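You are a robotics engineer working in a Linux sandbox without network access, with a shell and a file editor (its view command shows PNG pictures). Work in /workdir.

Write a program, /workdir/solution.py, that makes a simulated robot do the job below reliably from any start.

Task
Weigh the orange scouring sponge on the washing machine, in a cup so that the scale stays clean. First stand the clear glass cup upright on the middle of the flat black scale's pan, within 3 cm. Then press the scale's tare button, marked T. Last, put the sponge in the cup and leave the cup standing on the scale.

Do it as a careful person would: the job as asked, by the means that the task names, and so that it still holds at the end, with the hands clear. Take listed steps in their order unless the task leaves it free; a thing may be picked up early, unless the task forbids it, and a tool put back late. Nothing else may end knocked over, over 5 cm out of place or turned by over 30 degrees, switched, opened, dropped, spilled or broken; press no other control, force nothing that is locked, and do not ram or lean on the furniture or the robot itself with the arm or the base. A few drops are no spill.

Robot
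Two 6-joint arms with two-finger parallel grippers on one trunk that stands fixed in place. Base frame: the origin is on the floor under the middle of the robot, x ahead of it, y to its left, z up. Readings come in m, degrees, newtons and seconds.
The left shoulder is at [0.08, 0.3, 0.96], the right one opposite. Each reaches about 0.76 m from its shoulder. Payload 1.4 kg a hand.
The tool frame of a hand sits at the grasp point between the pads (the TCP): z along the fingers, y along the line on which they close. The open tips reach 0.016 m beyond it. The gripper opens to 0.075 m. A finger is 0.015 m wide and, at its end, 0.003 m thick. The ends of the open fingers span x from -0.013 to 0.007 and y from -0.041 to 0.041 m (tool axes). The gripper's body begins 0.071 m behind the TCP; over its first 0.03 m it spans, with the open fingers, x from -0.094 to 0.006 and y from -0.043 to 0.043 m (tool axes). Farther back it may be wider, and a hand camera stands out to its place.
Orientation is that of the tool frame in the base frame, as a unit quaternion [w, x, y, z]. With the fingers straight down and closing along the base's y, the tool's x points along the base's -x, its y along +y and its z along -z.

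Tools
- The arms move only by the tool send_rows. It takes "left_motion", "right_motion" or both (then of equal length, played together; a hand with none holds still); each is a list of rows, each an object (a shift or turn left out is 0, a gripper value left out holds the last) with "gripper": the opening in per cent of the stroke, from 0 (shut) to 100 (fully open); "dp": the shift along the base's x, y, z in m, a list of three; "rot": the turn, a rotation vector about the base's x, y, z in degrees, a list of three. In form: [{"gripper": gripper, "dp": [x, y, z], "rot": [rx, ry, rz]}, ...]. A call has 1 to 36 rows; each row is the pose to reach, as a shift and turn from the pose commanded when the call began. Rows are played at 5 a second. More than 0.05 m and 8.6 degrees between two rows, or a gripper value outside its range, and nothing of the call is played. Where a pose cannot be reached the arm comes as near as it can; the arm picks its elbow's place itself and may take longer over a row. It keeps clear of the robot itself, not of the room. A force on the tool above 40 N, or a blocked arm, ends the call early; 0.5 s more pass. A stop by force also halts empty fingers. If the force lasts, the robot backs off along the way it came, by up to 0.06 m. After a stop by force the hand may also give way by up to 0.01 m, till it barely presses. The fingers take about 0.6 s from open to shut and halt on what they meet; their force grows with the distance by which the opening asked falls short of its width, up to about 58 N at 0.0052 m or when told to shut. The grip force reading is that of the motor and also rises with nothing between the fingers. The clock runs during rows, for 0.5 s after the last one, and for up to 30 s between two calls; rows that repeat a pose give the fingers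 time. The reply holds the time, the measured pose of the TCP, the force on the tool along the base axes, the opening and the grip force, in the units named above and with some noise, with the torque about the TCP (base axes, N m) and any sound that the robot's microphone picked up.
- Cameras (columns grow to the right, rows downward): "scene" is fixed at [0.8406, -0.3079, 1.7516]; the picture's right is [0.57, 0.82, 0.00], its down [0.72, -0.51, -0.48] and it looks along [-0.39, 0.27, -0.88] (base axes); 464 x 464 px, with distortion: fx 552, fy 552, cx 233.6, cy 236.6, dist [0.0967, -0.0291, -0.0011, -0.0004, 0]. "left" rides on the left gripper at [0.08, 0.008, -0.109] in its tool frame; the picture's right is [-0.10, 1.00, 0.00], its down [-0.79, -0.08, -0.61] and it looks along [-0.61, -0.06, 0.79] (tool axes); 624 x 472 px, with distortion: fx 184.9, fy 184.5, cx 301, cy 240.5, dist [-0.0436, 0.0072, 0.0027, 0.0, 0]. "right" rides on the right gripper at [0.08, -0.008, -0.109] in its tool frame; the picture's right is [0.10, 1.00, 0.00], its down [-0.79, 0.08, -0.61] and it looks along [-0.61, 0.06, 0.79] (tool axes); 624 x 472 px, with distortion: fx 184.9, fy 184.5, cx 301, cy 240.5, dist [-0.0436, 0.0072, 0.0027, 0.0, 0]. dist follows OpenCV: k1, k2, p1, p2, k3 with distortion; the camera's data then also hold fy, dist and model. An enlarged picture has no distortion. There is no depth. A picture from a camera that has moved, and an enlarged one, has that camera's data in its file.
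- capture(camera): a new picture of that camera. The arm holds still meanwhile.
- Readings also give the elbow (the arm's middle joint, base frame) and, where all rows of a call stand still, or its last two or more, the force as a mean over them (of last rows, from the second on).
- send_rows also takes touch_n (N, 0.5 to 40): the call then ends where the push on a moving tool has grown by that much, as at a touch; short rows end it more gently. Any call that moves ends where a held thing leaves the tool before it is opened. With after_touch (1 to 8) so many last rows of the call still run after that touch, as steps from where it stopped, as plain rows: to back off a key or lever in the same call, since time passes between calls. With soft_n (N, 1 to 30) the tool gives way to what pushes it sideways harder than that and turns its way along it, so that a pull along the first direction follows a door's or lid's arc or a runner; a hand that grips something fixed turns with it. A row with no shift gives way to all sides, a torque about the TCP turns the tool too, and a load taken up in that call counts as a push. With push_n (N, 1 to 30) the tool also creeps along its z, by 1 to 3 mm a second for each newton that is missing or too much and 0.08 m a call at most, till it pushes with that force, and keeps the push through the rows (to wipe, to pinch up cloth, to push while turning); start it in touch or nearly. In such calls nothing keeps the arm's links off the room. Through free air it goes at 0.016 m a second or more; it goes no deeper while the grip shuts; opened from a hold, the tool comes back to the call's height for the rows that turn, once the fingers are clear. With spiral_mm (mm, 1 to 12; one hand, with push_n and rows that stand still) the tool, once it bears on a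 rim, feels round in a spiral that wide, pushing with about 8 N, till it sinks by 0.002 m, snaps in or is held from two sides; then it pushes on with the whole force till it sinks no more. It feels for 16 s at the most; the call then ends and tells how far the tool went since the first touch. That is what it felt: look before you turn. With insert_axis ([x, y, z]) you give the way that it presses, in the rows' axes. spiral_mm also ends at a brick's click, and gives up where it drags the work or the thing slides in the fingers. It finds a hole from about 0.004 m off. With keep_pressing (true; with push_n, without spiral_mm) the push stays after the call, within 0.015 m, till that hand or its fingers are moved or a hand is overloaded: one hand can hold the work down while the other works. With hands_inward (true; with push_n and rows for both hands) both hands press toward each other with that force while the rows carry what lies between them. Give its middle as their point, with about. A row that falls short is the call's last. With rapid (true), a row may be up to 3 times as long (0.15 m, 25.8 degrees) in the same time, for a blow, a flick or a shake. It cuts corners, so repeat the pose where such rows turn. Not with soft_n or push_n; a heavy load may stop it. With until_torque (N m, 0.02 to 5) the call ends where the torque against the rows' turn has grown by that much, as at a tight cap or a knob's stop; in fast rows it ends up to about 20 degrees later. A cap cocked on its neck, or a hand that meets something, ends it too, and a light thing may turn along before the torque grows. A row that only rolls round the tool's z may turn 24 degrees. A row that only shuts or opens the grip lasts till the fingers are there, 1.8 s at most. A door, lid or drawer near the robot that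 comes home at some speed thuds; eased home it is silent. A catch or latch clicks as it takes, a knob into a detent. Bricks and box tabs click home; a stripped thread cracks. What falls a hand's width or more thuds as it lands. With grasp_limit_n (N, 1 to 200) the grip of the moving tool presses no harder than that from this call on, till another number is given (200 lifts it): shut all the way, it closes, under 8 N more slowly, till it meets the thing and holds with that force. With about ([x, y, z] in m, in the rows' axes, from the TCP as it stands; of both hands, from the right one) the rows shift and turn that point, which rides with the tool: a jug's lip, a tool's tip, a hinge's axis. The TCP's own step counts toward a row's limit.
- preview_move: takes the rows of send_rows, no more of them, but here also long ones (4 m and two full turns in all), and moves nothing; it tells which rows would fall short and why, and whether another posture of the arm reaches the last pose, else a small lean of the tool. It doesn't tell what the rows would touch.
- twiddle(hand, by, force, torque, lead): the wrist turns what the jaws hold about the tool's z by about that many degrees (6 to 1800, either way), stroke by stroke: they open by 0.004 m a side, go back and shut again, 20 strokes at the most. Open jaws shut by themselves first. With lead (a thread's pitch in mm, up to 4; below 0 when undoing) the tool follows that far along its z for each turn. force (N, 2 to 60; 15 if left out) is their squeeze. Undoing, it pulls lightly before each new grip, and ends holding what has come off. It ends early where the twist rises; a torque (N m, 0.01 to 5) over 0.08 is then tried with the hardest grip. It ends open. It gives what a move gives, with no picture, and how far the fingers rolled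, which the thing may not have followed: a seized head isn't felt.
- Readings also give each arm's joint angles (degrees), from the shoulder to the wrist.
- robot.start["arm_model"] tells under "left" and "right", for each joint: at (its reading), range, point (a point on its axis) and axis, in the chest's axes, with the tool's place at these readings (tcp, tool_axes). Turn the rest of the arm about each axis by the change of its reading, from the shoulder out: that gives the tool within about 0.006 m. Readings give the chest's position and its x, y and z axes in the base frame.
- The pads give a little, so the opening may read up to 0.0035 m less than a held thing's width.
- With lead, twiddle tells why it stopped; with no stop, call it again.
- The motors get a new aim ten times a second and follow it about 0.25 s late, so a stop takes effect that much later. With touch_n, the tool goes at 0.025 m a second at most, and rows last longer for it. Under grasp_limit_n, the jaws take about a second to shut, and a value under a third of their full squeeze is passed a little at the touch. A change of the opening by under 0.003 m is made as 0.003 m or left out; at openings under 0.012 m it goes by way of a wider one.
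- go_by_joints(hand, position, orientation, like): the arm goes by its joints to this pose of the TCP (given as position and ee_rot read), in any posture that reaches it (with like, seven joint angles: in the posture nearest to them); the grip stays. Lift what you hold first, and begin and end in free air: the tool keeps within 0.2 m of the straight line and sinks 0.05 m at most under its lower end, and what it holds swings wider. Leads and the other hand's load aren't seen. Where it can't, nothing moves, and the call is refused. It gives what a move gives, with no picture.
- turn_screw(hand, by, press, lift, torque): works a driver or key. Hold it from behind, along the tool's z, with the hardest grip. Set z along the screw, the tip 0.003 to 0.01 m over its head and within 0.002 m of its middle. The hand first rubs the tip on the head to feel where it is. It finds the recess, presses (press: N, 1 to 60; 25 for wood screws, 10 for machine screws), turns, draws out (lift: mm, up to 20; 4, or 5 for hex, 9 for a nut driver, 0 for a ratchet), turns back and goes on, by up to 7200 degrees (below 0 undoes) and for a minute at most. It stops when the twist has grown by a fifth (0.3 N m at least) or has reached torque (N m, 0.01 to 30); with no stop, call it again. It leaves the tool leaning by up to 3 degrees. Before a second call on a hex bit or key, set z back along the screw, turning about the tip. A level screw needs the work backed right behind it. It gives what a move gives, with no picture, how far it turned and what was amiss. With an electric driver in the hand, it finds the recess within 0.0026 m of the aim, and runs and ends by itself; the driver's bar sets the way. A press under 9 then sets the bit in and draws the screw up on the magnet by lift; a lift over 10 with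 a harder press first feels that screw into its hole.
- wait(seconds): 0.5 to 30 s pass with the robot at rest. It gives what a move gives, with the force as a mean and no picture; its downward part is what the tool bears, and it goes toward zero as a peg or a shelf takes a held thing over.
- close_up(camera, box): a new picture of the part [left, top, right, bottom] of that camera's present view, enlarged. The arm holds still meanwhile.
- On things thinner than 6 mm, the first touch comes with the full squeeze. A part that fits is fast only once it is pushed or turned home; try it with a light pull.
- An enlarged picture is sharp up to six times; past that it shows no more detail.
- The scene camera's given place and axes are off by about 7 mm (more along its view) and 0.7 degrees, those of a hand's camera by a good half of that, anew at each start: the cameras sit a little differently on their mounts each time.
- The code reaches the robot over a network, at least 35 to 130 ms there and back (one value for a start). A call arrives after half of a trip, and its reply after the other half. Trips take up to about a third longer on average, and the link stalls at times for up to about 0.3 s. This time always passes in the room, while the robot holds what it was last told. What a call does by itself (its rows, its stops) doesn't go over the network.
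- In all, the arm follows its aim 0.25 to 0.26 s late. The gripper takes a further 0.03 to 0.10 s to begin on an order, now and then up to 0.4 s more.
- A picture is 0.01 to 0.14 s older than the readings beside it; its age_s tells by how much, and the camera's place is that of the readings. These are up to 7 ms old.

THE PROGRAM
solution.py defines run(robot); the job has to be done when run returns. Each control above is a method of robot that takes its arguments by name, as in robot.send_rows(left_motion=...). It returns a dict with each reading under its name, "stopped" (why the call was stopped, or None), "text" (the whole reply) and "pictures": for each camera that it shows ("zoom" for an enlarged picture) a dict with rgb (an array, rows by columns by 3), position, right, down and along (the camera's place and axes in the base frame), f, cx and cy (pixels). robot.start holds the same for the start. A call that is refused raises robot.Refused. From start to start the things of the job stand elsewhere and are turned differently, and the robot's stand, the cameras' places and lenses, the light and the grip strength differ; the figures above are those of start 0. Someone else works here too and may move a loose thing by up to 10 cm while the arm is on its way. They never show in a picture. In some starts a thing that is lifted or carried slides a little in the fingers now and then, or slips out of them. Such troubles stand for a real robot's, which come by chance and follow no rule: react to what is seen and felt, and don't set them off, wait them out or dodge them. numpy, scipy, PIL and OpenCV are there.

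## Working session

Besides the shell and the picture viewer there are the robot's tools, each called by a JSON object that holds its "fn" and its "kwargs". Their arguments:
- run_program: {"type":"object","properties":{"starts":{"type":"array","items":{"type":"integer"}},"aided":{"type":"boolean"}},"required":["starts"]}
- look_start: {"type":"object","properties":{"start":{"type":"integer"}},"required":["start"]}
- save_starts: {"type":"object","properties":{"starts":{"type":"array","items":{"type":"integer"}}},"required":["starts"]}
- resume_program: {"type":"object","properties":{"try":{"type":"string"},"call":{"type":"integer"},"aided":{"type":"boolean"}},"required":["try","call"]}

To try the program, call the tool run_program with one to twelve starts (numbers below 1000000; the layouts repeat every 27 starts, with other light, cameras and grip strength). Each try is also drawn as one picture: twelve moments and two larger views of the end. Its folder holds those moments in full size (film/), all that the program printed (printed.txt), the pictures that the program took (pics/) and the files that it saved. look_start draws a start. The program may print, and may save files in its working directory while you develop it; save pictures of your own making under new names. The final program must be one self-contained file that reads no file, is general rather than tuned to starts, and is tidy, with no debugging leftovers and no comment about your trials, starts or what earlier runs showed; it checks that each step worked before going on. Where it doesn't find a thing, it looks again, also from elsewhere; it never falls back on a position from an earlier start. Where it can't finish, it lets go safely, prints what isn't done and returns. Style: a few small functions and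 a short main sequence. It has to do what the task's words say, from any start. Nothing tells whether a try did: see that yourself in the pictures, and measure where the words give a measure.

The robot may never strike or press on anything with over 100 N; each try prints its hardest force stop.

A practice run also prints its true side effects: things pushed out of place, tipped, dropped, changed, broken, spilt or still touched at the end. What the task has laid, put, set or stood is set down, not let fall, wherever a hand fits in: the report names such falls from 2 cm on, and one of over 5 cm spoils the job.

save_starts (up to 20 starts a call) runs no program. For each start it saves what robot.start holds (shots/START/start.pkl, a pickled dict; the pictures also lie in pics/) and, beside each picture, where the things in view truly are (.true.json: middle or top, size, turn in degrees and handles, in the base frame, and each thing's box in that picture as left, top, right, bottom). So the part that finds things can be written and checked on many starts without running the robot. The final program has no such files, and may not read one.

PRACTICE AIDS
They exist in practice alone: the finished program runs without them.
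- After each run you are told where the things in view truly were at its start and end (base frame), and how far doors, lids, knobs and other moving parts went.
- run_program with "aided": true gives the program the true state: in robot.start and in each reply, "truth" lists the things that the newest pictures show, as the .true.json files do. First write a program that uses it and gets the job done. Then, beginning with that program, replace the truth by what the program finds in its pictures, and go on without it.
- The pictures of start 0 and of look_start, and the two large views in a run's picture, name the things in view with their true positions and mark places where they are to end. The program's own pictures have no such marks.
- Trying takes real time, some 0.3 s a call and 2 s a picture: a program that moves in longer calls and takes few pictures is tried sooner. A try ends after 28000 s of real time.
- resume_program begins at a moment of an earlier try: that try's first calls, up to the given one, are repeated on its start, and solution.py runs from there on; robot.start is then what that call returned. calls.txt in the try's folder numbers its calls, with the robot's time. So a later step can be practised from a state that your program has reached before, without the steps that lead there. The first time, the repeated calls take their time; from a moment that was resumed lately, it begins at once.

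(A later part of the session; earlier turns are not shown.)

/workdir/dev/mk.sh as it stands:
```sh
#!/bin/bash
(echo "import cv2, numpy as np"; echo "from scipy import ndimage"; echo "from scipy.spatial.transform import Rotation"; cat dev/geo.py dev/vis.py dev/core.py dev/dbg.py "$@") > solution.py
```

View /workdir/dev/m.png

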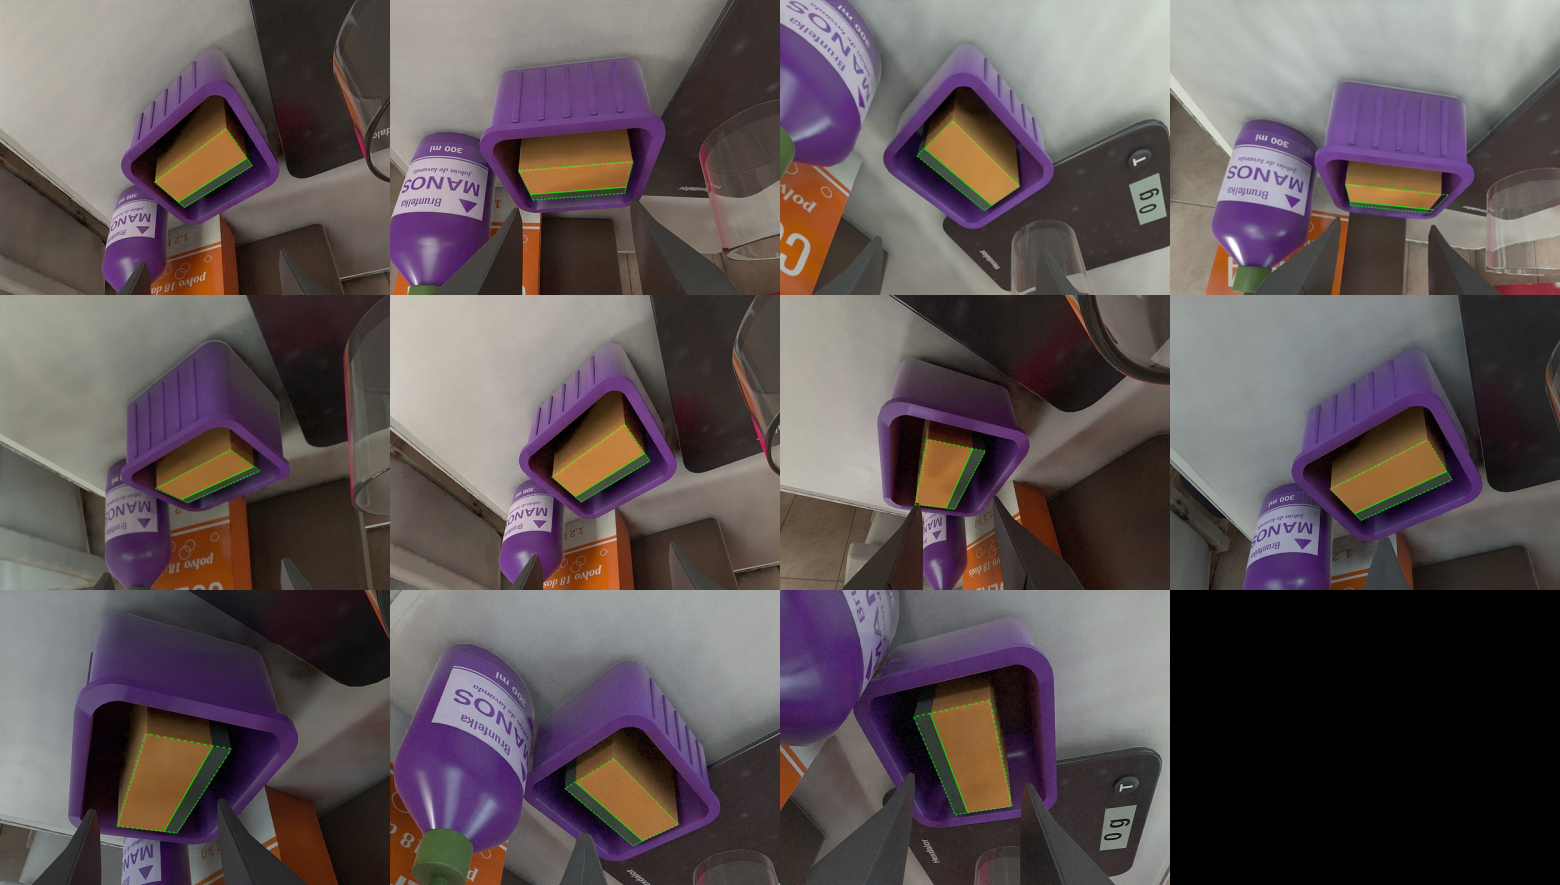

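```bash
cd /workdir && cat mk.sh && wc -l src/*.py && cat src/a_head.py src/b_geo.py src/c_vis.py
```

```text
#!/bin/bash
cd /workdir
if [ "$1" = final ]; then cat src/[a-f]_*.py | grep -v '^ *note(' > solution.py
else cat src/[a-f]_*.py src/note.py "${@:2}" > solution.py; fi
python3 -c "import ast;ast.parse(open('solution.py').read())" && wc -l solution.py
   34 src/a_head.py
   68 src/b_geo.py
  122 src/c_vis.py
  112 src/d_see.py
  152 src/e_hand.py
  323 src/f_task.py
   40 src/note.py
  851 total
"""Weighs the sponge in the glass: stands the glass on the scale, presses tare, puts the sponge in."""
import cv2
import numpy as np
from scipy import ndimage
from scipy.spatial.transform import Rotation

# Lengths are in metres, angles in degrees. A pose is a pair of a place and a matrix of axes.
UP = np.array([0.0, 0.0, 1.0])
TOP = 0.85

# The scale, about the middle of its plate, with x away from its display.
SCALE_SIZE, SCALE_HEIGHT = np.array([0.22, 0.17]), 0.018
DISPLAY = np.array([-0.086, 0.0]), np.array([0.024, 0.061])
PAN, TARE = np.array([0.018, 0.0, 0.0]), np.array([-0.086, -0.055, 0.003])

CUP_HEIGHT, CUP_RADIUS, CUP_FOOT = 0.0925, 0.039, 0.0342

# The sponge on its long edge, about the middle of its top, with x toward its green pad.
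SPONGE_LENGTH, SPONGE_HEIGHT, SPONGE_TOP = 0.072, 0.063, TOP + 0.066
FOAM = np.array([-0.0042, 0.0]), np.array([0.029, SPONGE_LENGTH])
PAD = np.array([0.0145, 0.0]), np.array([0.0084, SPONGE_LENGTH])

# The hand, in tool axes, and the lag of each joint behind its aim.
OPEN = 0.075
TIP, CAMERA = np.array([0.007, 0.0, 0.015]), np.array([0.088, 0.0, -0.12])
FINGER = np.array([[0.0077, 0.0201, -0.045], [0.0073, 0.0069, -0.013], [0.0069, 0.0024, 0.0147],
                   [0.006, 0.0001, 0.0153], [-0.0054, -0.0004, 0.0129], [-0.0409, 0.0009, -0.03]])
JOINT_LAG = np.array([0.27, 1.0, 0.8, 0.65, 0.45, 0.35])


class Unfinished(Exception):
    """A step that could not be done."""


# ---- Geometry

def unit(v):
    v = np.asarray(v, float)
    return v / np.linalg.norm(v, axis=-1, keepdims=True)


def apart(a, b):
    """Level distance between two places."""
    return np.linalg.norm((a - b)[:2])


def turn(axis, degrees):
    return Rotation.from_rotvec(np.radians(degrees) * unit(axis)).as_matrix()


def turn_between(a, b):
    """The rotation vector that takes the axes a to the axes b."""
    return Rotation.from_matrix(b @ a.T).as_rotvec(degrees=True)


def ahead(heading, forward, left=0.0, up=0.0):
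    return turn(UP, heading) @ [forward, left, up]


def placed(pose, points):
    return points @ pose[1].T + pose[0]


def grid(middle, reach, step):
    """Points on a level square round a place, rows along x and columns along y."""
    ticks = step * np.arange(-round(reach / step), round(reach / step) + 1)
    return middle + np.stack(np.meshgrid(ticks, ticks, [0.0], indexing="ij"), -1)[:, :, 0]


def block(middle, reach, height):
    """27 points that fill a block round a place."""
    return middle + (np.array(list(np.ndindex(3, 3, 3))) - 1) * [reach, reach, height]


def outside(xy, middle, size):
    """How far points lie outside a rectangle; below 0 within it."""
    return (abs(xy - middle) - size / 2).max(-1)


def strokes(corners, step):
    """Cuts a polyline into short directed strokes, (n, 2, 3)."""
    corners, out = np.asarray(corners, float), []
    for a, b in zip(corners, corners[1:]):
        line = np.linspace(a, b, max(1, round(np.linalg.norm(b - a) / step)) + 1)
        out.append(np.stack([line[:-1], line[1:]], 1))
    return np.concatenate(out)


def rectangle(middle, size, step, radius=0.0):
    """Strokes counter-clockwise round a level rectangle with rounded corners."""
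    corners = []
    for k, sign in enumerate([(1, 1), (-1, 1), (-1, -1), (1, -1)]):
        for a in np.radians(90 * k + np.linspace(0, 90, 5 if radius else 1)):
            corners.append([*(middle + sign * (size / 2 - radius) + radius * np.array([np.cos(a), np.sin(a)])), 0])
    return strokes(corners + corners[:1], step)


def ring(radius, height, count):
    a = np.linspace(0, 2 * np.pi, count + 1)
    return strokes(np.c_[radius * np.cos(a), radius * np.sin(a), np.full(count + 1, height)], 1.0)


# ---- Pictures

def project(pic, points):
    d = np.asarray(points) - pic["position"]
    depth = np.maximum(d @ pic["along"], 1e-3)
    x, y = d @ pic["right"] / depth, d @ pic["down"] / depth
    k1, k2, p1, p2, k3 = pic.get("dist", np.zeros(5))
    r2 = np.minimum(x * x + y * y, 9.0)
    g = 1 + r2 * (k1 + r2 * (k2 + r2 * k3))
    u = x * g + 2 * p1 * x * y + p2 * (r2 + 2 * x * x)
    v = y * g + p1 * (r2 + 2 * y * y) + 2 * p2 * x * y
    return np.stack([pic["cx"] + pic["f"] * u, pic["cy"] + pic.get("fy", pic["f"]) * v], -1)


def reframe(pic, R, p):
    """The picture with its camera turned by R and then shifted by p."""
    return {**pic, "position": R @ pic["position"] + p, **{k: R @ pic[k] for k in ("right", "down", "along")}}


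def take(robot, camera, view, points=None):
    """A new picture; enlarged to these points, as `view` shows them, if any are given."""
    if points is None:
        return robot.capture(camera=camera)["pictures"][camera]
    size = np.array(view["rgb"].shape[1::-1])
    uv = np.clip(project(view, np.reshape(points, (-1, 3))), 0, size)
    half = size / 2 * np.clip(max(1.15 * np.ptp(uv, axis=0) / size), 1 / 6, 1)
    middle = np.clip((uv.min(0) + uv.max(0)) / 2, half, size - half)
    return robot.close_up(camera=camera, box=[int(v) for v in (*(middle - half), *(middle + half))])["pictures"]["zoom"]


def sample(image, uv, beyond=np.nan):
    return ndimage.map_coordinates(image, [uv[..., 1], uv[..., 0]], order=1, cval=beyond)


def log_colours(rgb, blur=0.8):
    return np.log(cv2.GaussianBlur(rgb.astype(np.float32), (0, 0), blur) + 25)


def step_edge(image):
    """Strength of a step from dark to bright along a stroke's normal."""
    return lambda uv, n: sample(image, uv + n) - sample(image, uv - n)


def colour_edge(pic):
    """Strength of any change of colour across a stroke."""
    planes = log_colours(pic["rgb"]).transpose(2, 0, 1)
    return lambda uv, n: np.sqrt(sum(step_edge(plane)(uv, n) ** 2 for plane in planes) / 3)


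def fit_edges(pic, strength, least, model, spread, reaches, start=0.0):
    """Moves the strokes model(x) onto the picture's edges; x has zero mean and this spread.

    Returns x and the share of the strokes that then lie on an edge."""
    spread = np.asarray(spread, float)
    x = np.zeros(len(spread)) + start
    for reach in reaches:
        lines = model(x)
        ends = project(pic, lines)
        mid, n = project(pic, lines.mean(1)), unit((ends[:, 1] - ends[:, 0])[:, ::-1] * [-1, 1] + 1e-9)
        wide = np.maximum(2.5, reach * pic["f"] / np.linalg.norm(lines.mean(1) - pic["position"], axis=1))
        s = wide[:, None] * np.linspace(-1, 1, 4 * int(min(wide.max(), 60)) + 1)
        g = np.nan_to_num(strength(mid[:, None] + s[..., None] * n[:, None], n[:, None]))
        rows, k = np.arange(len(g)), (g * (1 - 0.4 * (s / wide[:, None]) ** 2)).argmax(1)
        found = g[rows, k] > least
        w = np.maximum(g - 0.6 * g[rows, k, None], 0) * (abs(s - s[rows, k, None]) < 2.1) + 1e-12
        edge = mid + n * ((w * s).sum(1) / w.sum(1))[:, None]

        def miss(x):
            return np.sum((project(pic, model(x).mean(1)) - edge) * n, 1) / np.maximum(0.5, wide / 5)
        for _ in range(6):
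            r = miss(x)
            J = np.stack([miss(x + 1e-3 * e) - r for e in np.diag(spread)], 1) * 1e3
            w = found / (1 + r * r) ** 1.5
            x = x - spread * np.linalg.solve(J.T @ (w[:, None] * J) + np.eye(len(x)), J.T @ (w * r) + x / spread)
    return x, np.mean(found & (abs(miss(x)) < 2))


def match(pic, image, near, reach, size, contrasts):
    """Score and pose of a level pattern that fits within `size`.

    contrasts(xy) lists pairs of its parts; of each pair the first is the brighter in the image."""
    step, best = size / 70, (0.0, (near, np.eye(3)))
    places = grid(near, reach + size / 2, step)
    plan = sample(image, project(pic, places), np.median(image)).astype(np.float32)
    for axes in (turn(UP, heading) for heading in range(0, 360, 4)):
        pairs = contrasts((grid(np.zeros(3), size / 2, step) @ axes)[..., :2])
        score = np.prod([np.maximum(cv2.filter2D(plan, -1, a / a.sum() - b / b.sum()), 0) for a, b in pairs], axis=0)
        if score.max() > best[0]:
            best = score.max(), (places.reshape(-1, 3)[score.argmax()], axes)
    return best


def refine(pic, strength, least, outline, pose, depth):
    """Fits outline(pose) of a level thing to the edges, letting its distance be off by about `depth`.

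    Returns its pose, the shift along the view that its size asks for, and the share that fits."""
    sight = unit(pose[0] - pic["position"])

    def moved(x):
        return pose[0] + [x[0], x[1], 0], turn(UP, x[2]) @ pose[1]
    x, share = fit_edges(pic, strength, least, lambda x: outline(moved(x)) + x[3] * sight,
                         [0.01, 0.01, 4, depth], [0.008, 0.005, 0.003, 0.002])
    return moved(x), x[3] * sight, share


def line_field(pic, blur):
    """At each pixel the doubled direction across the thin line there, of length 0 (none) to 1 (a clear one)."""
    slope, steps = (cv2.Sobel(image, -1, 1, 0) + 1j * cv2.Sobel(image, -1, 0, 1)
                    for image in (log_colours(pic["rgb"], blur), log_colours(cv2.medianBlur(pic["rgb"], 7), blur)))
    field, energy, steps = (ndimage.gaussian_filter(a.sum(2), blur) for a in (slope ** 2, abs(slope) ** 2, abs(steps) ** 2))
    return field / (energy + steps + 2 * np.percentile(energy, 25) + 1e-5)


def best_place(pic, field, lines, places):
    """The mean agreement with the picture's lines, and the place, at which these strokes agree best."""
    places = places.reshape(-1, 3)
    ends = project(pic, places[:, None, None] + lines)
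    way = (ends[..., 1, :] - ends[..., 0, :]) @ [1, 1j] + 1e-9
    score = -(sample(field, ends.mean(-2), 0) * np.conj(way / abs(way)) ** 2).real.mean(1)
    return score.max(), places[score.argmax()]
```

```bash
cd /workdir && cat src/d_see.py src/e_hand.py
```

```text
# ---- The things in the pictures. A camera is a Hand or the Scene.

class Scene:
    def __init__(self, robot):
        self.robot, self.view = robot, take(robot, "scene", None)

    def look(self, points=None):
        return take(self.robot, "scene", self.view, points)


def scale_strokes(scale, eye):
    """The scale's plate and display as seen from eye, dark on the same side of every stroke."""
    plate = placed(scale, rectangle(0, SCALE_SIZE, 0.006, 0.02))
    outward = np.cross(plate[:, 1] - plate[:, 0], UP)
    plate[..., 2] -= np.where(np.sum(outward * (eye - plate[:, 0]), 1) > 0, 0.004, 0.0005)[:, None]
    return np.concatenate([plate, placed(scale, rectangle(*DISPLAY, 0.004))[:, ::-1]])


def spot_scale(camera, near, reach):
    """Pose of the dark plate with its bright display, or None."""
    def contrasts(xy):
        plate, display = outside(xy, 0, SCALE_SIZE), outside(xy, *DISPLAY)
        return (abs(plate - 0.01) < 0.006, plate < -0.004), (display < 0, abs(display - 0.007) < 0.004)
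    pic = camera.look()
    image = log_colours(pic["rgb"]).mean(2)
    score, pose = match(pic, image, np.r_[near[:2], TOP + SCALE_HEIGHT], reach, 0.3, contrasts)
    pose, _, share = refine(pic, step_edge(image), 0.12, lambda pose: scale_strokes(pose, pic["position"]), pose, 0.02)
    note("scale", pic, camera, pose[0], score, share)
    return pose if score > 0.1 and share > 0.45 else None


def ground(scale, place):
    """The point on the scale's plate, or else on the machine's top, under a place."""
    on_scale = outside(((place - scale[0]) @ scale[1])[:2], 0, SCALE_SIZE) < 0
    return np.r_[place[:2], TOP + SCALE_HEIGHT * on_scale]


def cup_strokes(foot, eye):
    """The lines of the upright glass about its foot, as seen from eye: rim, sides, floor and foot."""
    x, distance = unit((eye - foot) * [1, 1, 0]), apart(eye, foot)
    cos = np.clip((CUP_FOOT + (CUP_RADIUS - CUP_FOOT) * (eye - foot)[2] / CUP_HEIGHT) / distance, 0, 1)
    sides = [strokes([CUP_FOOT * out, CUP_RADIUS * out + CUP_HEIGHT * UP], 0.006)
             for out in (cos * x + sign * np.sqrt(1 - cos ** 2) * np.cross(UP, x) for sign in (-1, 1))]
    base = ring(CUP_FOOT, 0, 32)
    return np.concatenate([ring(CUP_RADIUS, CUP_HEIGHT, 40), *sides, ring(0.032, 0.01, 20), base[base.mean(1) @ x > 0]])


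def check_cup(camera, foot, least=0.48):
    """The glass's foot if an enlarged picture shows it close to this place, or None."""
    pic = camera.look(block(foot + CUP_HEIGHT / 2 * UP, 0.06, 0.065))
    lines, sight = cup_strokes(foot, pic["position"]), unit(foot - pic["position"])
    _, found = best_place(pic, line_field(pic, 2.0), lines, grid(block(foot, 0, 0.005)[:3, None, None], 0.018, 0.002))
    field = line_field(pic, 0.8)
    for step in (0.002, 0.001, 0.0005):
        score, found = best_place(pic, field, lines, grid(found + step * sight * np.arange(-3, 4, 1.5)[:, None, None, None], step, step / 2))
    note("cup", pic, camera, found, score)
    return found if score > least else None


def spot_cup(camera, scale, near, reach):
    """The foot of the upright glass within reach of a place, or None."""
    pic = camera.look(block(ground(scale, near) + CUP_HEIGHT / 2 * UP, reach + 0.04, 0.05))
    pixel = np.linalg.norm(near - pic["position"]) / pic["f"]
    field, tiles = line_field(pic, max(0.8, 0.00135 / pixel)), grid(near, reach, 0.048).reshape(-1, 3)
    guesses = [best_place(pic, field, cup_strokes(tile, pic["position"])[::2], grid(tile, 0.024, 0.003))
               for tile in (ground(scale, tile) for tile in tiles)]
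    note("cups", pic, camera, None, *sorted([g[0] for g in guesses])[::-1][:3])
    checked = (check_cup(camera, ground(scale, guess)) for _, guess in sorted(guesses, key=lambda g: -g[0])[:6])
    return next((foot for foot in checked if foot is not None), None)


def sponge_colours(pic):
    """1 where the picture has the sponge's orange, -1 where it has its dark green."""
    rgb = cv2.GaussianBlur(pic["rgb"].astype(np.float32), (0, 0), 1.0)
    hue, saturation, value = cv2.cvtColor(rgb, cv2.COLOR_RGB2HSV).transpose(2, 0, 1)
    orange = (abs(hue - 32) < 9.5) & (saturation > 0.55) & (value > 35)
    green = (rgb[..., 1] > 1.1 * np.sqrt(rgb[..., 0] * rgb[..., 2])) & (hue > 55) & (value < 100)
    return orange.astype(np.float32) - green


def spot_sponge(camera, near, reach):
    """Pose of the sponge standing on its long edge within reach of a place, or None."""
    def contrasts(xy):
        foam, pad = outside(xy, *FOAM), outside(xy, *PAD)
        return (foam < 0, abs(foam - 0.003) < 0.003), (foam < 0, pad < 0)
    near = np.r_[near[:2], SPONGE_TOP]
    pic = camera.look(block(near, reach + 0.04, 0.01))
    colours, red = sponge_colours(pic), cv2.GaussianBlur(pic["rgb"][..., 0].astype(np.float32), (0, 0), 1.0)
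    red = np.minimum(red / np.percentile(np.r_[red[colours > 0], 255], 85), 1.2)
    score, pose = match(pic, np.where(colours > 0, red ** 2, colours), near, reach, 0.1, contrasts)
    outline = rectangle(*FOAM, 0.002)[:, ::-1]
    pose, nearer, share = refine(pic, step_edge(red), 0.02, lambda pose: placed(pose, outline), pose, 0.003)
    note("sponge", pic, camera, pose[0] + nearer, score, share)
    return (pose[0] + nearer, pose[1]) if score > 0.45 and share > 0.6 else None


def covered(pic, points):
    """Mask of the smallest convex patch of the picture that holds these points."""
    hull = cv2.convexHull(np.clip(project(pic, np.reshape(points, (-1, 3))), -5000, 5000).astype(np.int32))
    return cv2.fillConvexPoly(np.zeros(pic["rgb"].shape[:2], np.uint8), hull, 1) > 0


def sponge_at_cup(camera, foot):
    """How much of the glass the sponge fills in the picture, and how much sticks out, as shares of the glass."""
    pic = camera.look(block(foot + CUP_HEIGHT * 0.7 * UP, 0.065, 0.075))
    glass = covered(pic, foot + np.r_[ring(CUP_FOOT, 0, 24), ring(CUP_RADIUS + 0.002, CUP_HEIGHT + 0.002, 24)])
    patches, _ = ndimage.label(ndimage.binary_opening(sponge_colours(pic) > 0, iterations=3))
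    sponge = np.isin(patches, patches[glass & (patches > 0)])
    note("fill", pic, camera, None, np.sum(sponge & glass) / glass.sum(), np.sum(sponge & ~glass) / glass.sum())
    return np.sum(sponge & glass) / max(1, glass.sum()), np.sum(sponge & ~glass) / max(1, glass.sum())


# ---- The arm

class Chain:
    """Closed-form kinematics of one arm, built from its arm model."""

    def __init__(self, model, chest):
        point, axis = np.array(model["point"]) + chest, np.array(model["axis"])
        tcp, axes = np.array(model["tcp"]) + chest, np.array(model["tool_axes"]).T
        along = np.linalg.lstsq(np.c_[axis[5], -axis[6]], point[6] - point[5], rcond=None)[0][0]
        wrist = point[5] + along * axis[5]
        self.base = np.r_[point[0][:2], point[1][2]]
        self.ahead, *self.links = np.linalg.norm(np.diff([self.base, *point[[1, 3, 4]], wrist], axis=0), axis=1)
        self.wrist = axes.T @ (wrist - tcp)
        joints = [0, 1, 3, 4, 5, 6]
        self.low, self.high = np.array(model["range"])[joints].T + self.angles(tcp, axes) - np.array(model["at"])[joints]
        self.low[2] = 0.0

    def angles(self, p, R):
        """Joint angles for a pose; the elbow's is 0 where it is out of reach."""
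        upper, fore, link = self.links
        w = p + R @ self.wrist - self.base
        heading = np.arctan2(w[1], w[0])
        slope, swing, roll = Rotation.from_matrix(turn(UP, -np.degrees(heading)) @ R).as_euler("YXZ")
        slope %= 2 * np.pi
        out, up = np.hypot(*w[:2]) - self.ahead - link * np.sin(slope), w[2] - link * np.cos(slope)
        elbow = np.arccos(np.clip((out ** 2 + up ** 2 - upper ** 2 - fore ** 2) / (2 * upper * fore), -1, 1))
        lift = np.arctan2(out, up) - np.arctan2(fore * np.sin(elbow), upper + fore * np.cos(elbow))
        return np.degrees([heading, lift, elbow, slope - lift - elbow, -swing, roll])

    def pose(self, q):
        slopes = np.radians(np.cumsum(q[1:4]))
        R = turn(UP, q[0]) @ Rotation.from_euler("YXZ", [sum(q[1:4]), -q[4], q[5]], degrees=True).as_matrix()
        w = ahead(q[0], self.ahead + self.links @ np.sin(slopes), 0, self.links @ np.cos(slopes))
        return self.base + w - R @ self.wrist, R


class Hand:
    """One arm. Its pose p, R is the reading, corrected by what its camera has seen."""

    def __init__(self, robot, side):
        self.robot, self.side = robot, side
        self.chain = Chain(robot.start["arm_model"][side], np.array(robot.start["chest position"]))
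        self.shift, self.tilt, self.mount = np.zeros(3), np.eye(3), np.zeros(3)
        self.read(robot.start)
        self.aim, self.sag, self.taken_at = (self.p, self.R), np.zeros(6), None
        self.lens = reframe(robot.start["pictures"][side], self.R.T, -self.R.T @ self.p)

    @property
    def p(self):
        return self.read_p + self.shift

    @property
    def R(self):
        return self.tilt @ self.read_R

    def read(self, reply):
        self.read_p = np.array(reply[f"{self.side}_position"])
        self.read_R = Rotation.from_quat(np.roll(reply[f"{self.side}_ee_rot"], -1)).as_matrix()
        self.width, self.heard = reply[f"{self.side}_gripper_width"], str(reply.get("heard"))
        note("reply", reply, self)

    def angles(self, p, R):
        return self.chain.angles(p - self.shift, self.tilt.T @ R)

    def reaches(self, poses, room=5):
        """Whether every joint keeps that many degrees from its limits at these poses."""
        q = np.array([self.angles(*pose) for pose in poses])
        return min(np.min(q - self.chain.low), np.min(self.chain.high - q), 0.4 * q[:, 2].min()) > room

    def bearing(self, p):
        return np.degrees(np.arctan2(*(p - self.shift - self.chain.base)[1::-1]))

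    def send(self, rows, **options):
        """Plays rows. True if they only ended since something soft gave way between the fingers."""
        reply = self.robot.send_rows(**{f"{self.side}_motion": rows}, **options)
        self.read(reply)
        self.stopped = reply["stopped"]
        if self.stopped:
            self.aim = self.read_p, self.read_R
        return "left the tool" in str(self.stopped) and self.width > 0.002

    def jaws(self, width, rows=3, **options):
        for _ in range(3):
            if not self.send([dict(gripper=100 * width / OPEN)] * rows, **options):
                break

    def rows_to(self, p, R, step):
        """Rows for a straight move. Each joint is led by its friction's lag, and let go at the end."""
        rot = turn_between(self.R, R)
        n = int(np.clip(np.ceil(max(np.linalg.norm(p - self.p) / step, np.linalg.norm(rot) / 4)), 1, 32))
        path = np.array([self.angles(self.p + t * (p - self.p), Rotation.from_rotvec(t * rot, True).as_matrix() @ self.R)
                         for t in np.linspace(0, 1, n + 1)])
        lead = JOINT_LAG * np.tanh(np.diff(path, axis=0) * min(n, 4) / 0.25)
        (p0, R0), rows = self.aim, []
        for q in [path[0] + 0.8 * lead[0], *(path[1:] + lead), path[-1] + lead[-1], path[-1]]:
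            self.aim = self.chain.pose(np.clip(q + self.sag, self.chain.low + 2, self.chain.high - 2))
            rows.append(dict(dp=(self.aim[0] - p0).tolist(), rot=turn_between(R0, self.aim[1]).tolist()))
        return rows

    def move(self, p, R, step=0.025):
        for _ in range(3):
            if not self.send(self.rows_to(p, R, step)):
                break

    def settle(self, p, R, step=0.025, within=0.002):
        """Moves through free air until the hand is there, learning how far a load makes it sag."""
        for _ in range(4):
            self.move(p, R, step)
            if self.stopped or np.linalg.norm(p - self.p) < within:
                break
            self.sag = np.clip(self.sag + 0.4 * (self.angles(p, R) - self.angles(self.p, self.R)), -2.5, 2.5)

    def view(self):
        return reframe(self.lens, self.R, self.p + self.R @ self.mount)

    def look(self, points=None):
        """A new picture with the camera's corrected place."""
        pic = take(self.robot, self.side, self.view(), points)
        now, on_tool = (np.c_[view["right"], view["down"], view["along"]] for view in (pic, self.lens))
        self.read_R = Rotation.from_matrix(now @ np.linalg.inv(on_tool)).as_matrix()
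        self.read_p = pic["position"] - self.read_R @ self.lens["position"]
        return {**pic, **{k: self.view()[k] for k in ("position", "right", "down", "along")}}

    def finger_strokes(self):
        one = strokes(FINGER, 0.003) + [0, self.width / 2, 0]
        return placed((self.p, self.R), np.concatenate([one, one[:, ::-1] * [1, -1, 1]]))

    def measure_mount(self):
        """Finds how the camera sits on the hand from where it sees the fingers. True if it did."""
        pic = self.look(self.finger_strokes())
        lines = self.finger_strokes()
        x, share = fit_edges(pic, colour_edge(pic), 0.06, lambda x: lines + x, [0.004] * 3, [0.01, 0.006, 0.003, 0.002, 0.002])
        note("mount", pic, self, None, share, *(1000 * self.R.T @ x))
        if share > 0.7:
            self.mount = self.mount - self.R.T @ x
        return share > 0.7

    def locate(self, scale, reach=0.0):
        """Corrects the hand's pose by the scale's outline, sought that far off. True if it was found."""
        pic = self.look()
        lines, edge = scale_strokes(scale, pic["position"]) - self.p, step_edge(log_colours(pic["rgb"]).mean(2))
        fits = [fit_edges(pic, edge, 0.12, lambda x: placed((self.p + x[:3], Rotation.from_rotvec(x[3:]).as_matrix()), lines),
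                          [0.01 + reach / 4] * 3 + [0.03] * 3, [0.025, 0.02, 0.012, 0.008, 0.004, 0.002, 0.001], np.r_[start, 0, 0, 0])
                for start in grid(np.zeros(3), reach, 0.035).reshape(-1, 3)]
        x, share = max(fits, key=lambda fit: fit[1])
        note("locate", pic, self, None, share, *(1000 * x[:3]), *np.degrees(x[3:]))
        if share > 0.42:
            back = Rotation.from_rotvec(-x[3:]).as_matrix()
            self.shift, self.tilt = self.shift - back @ x[:3], back @ self.tilt
        return share > 0.42
```

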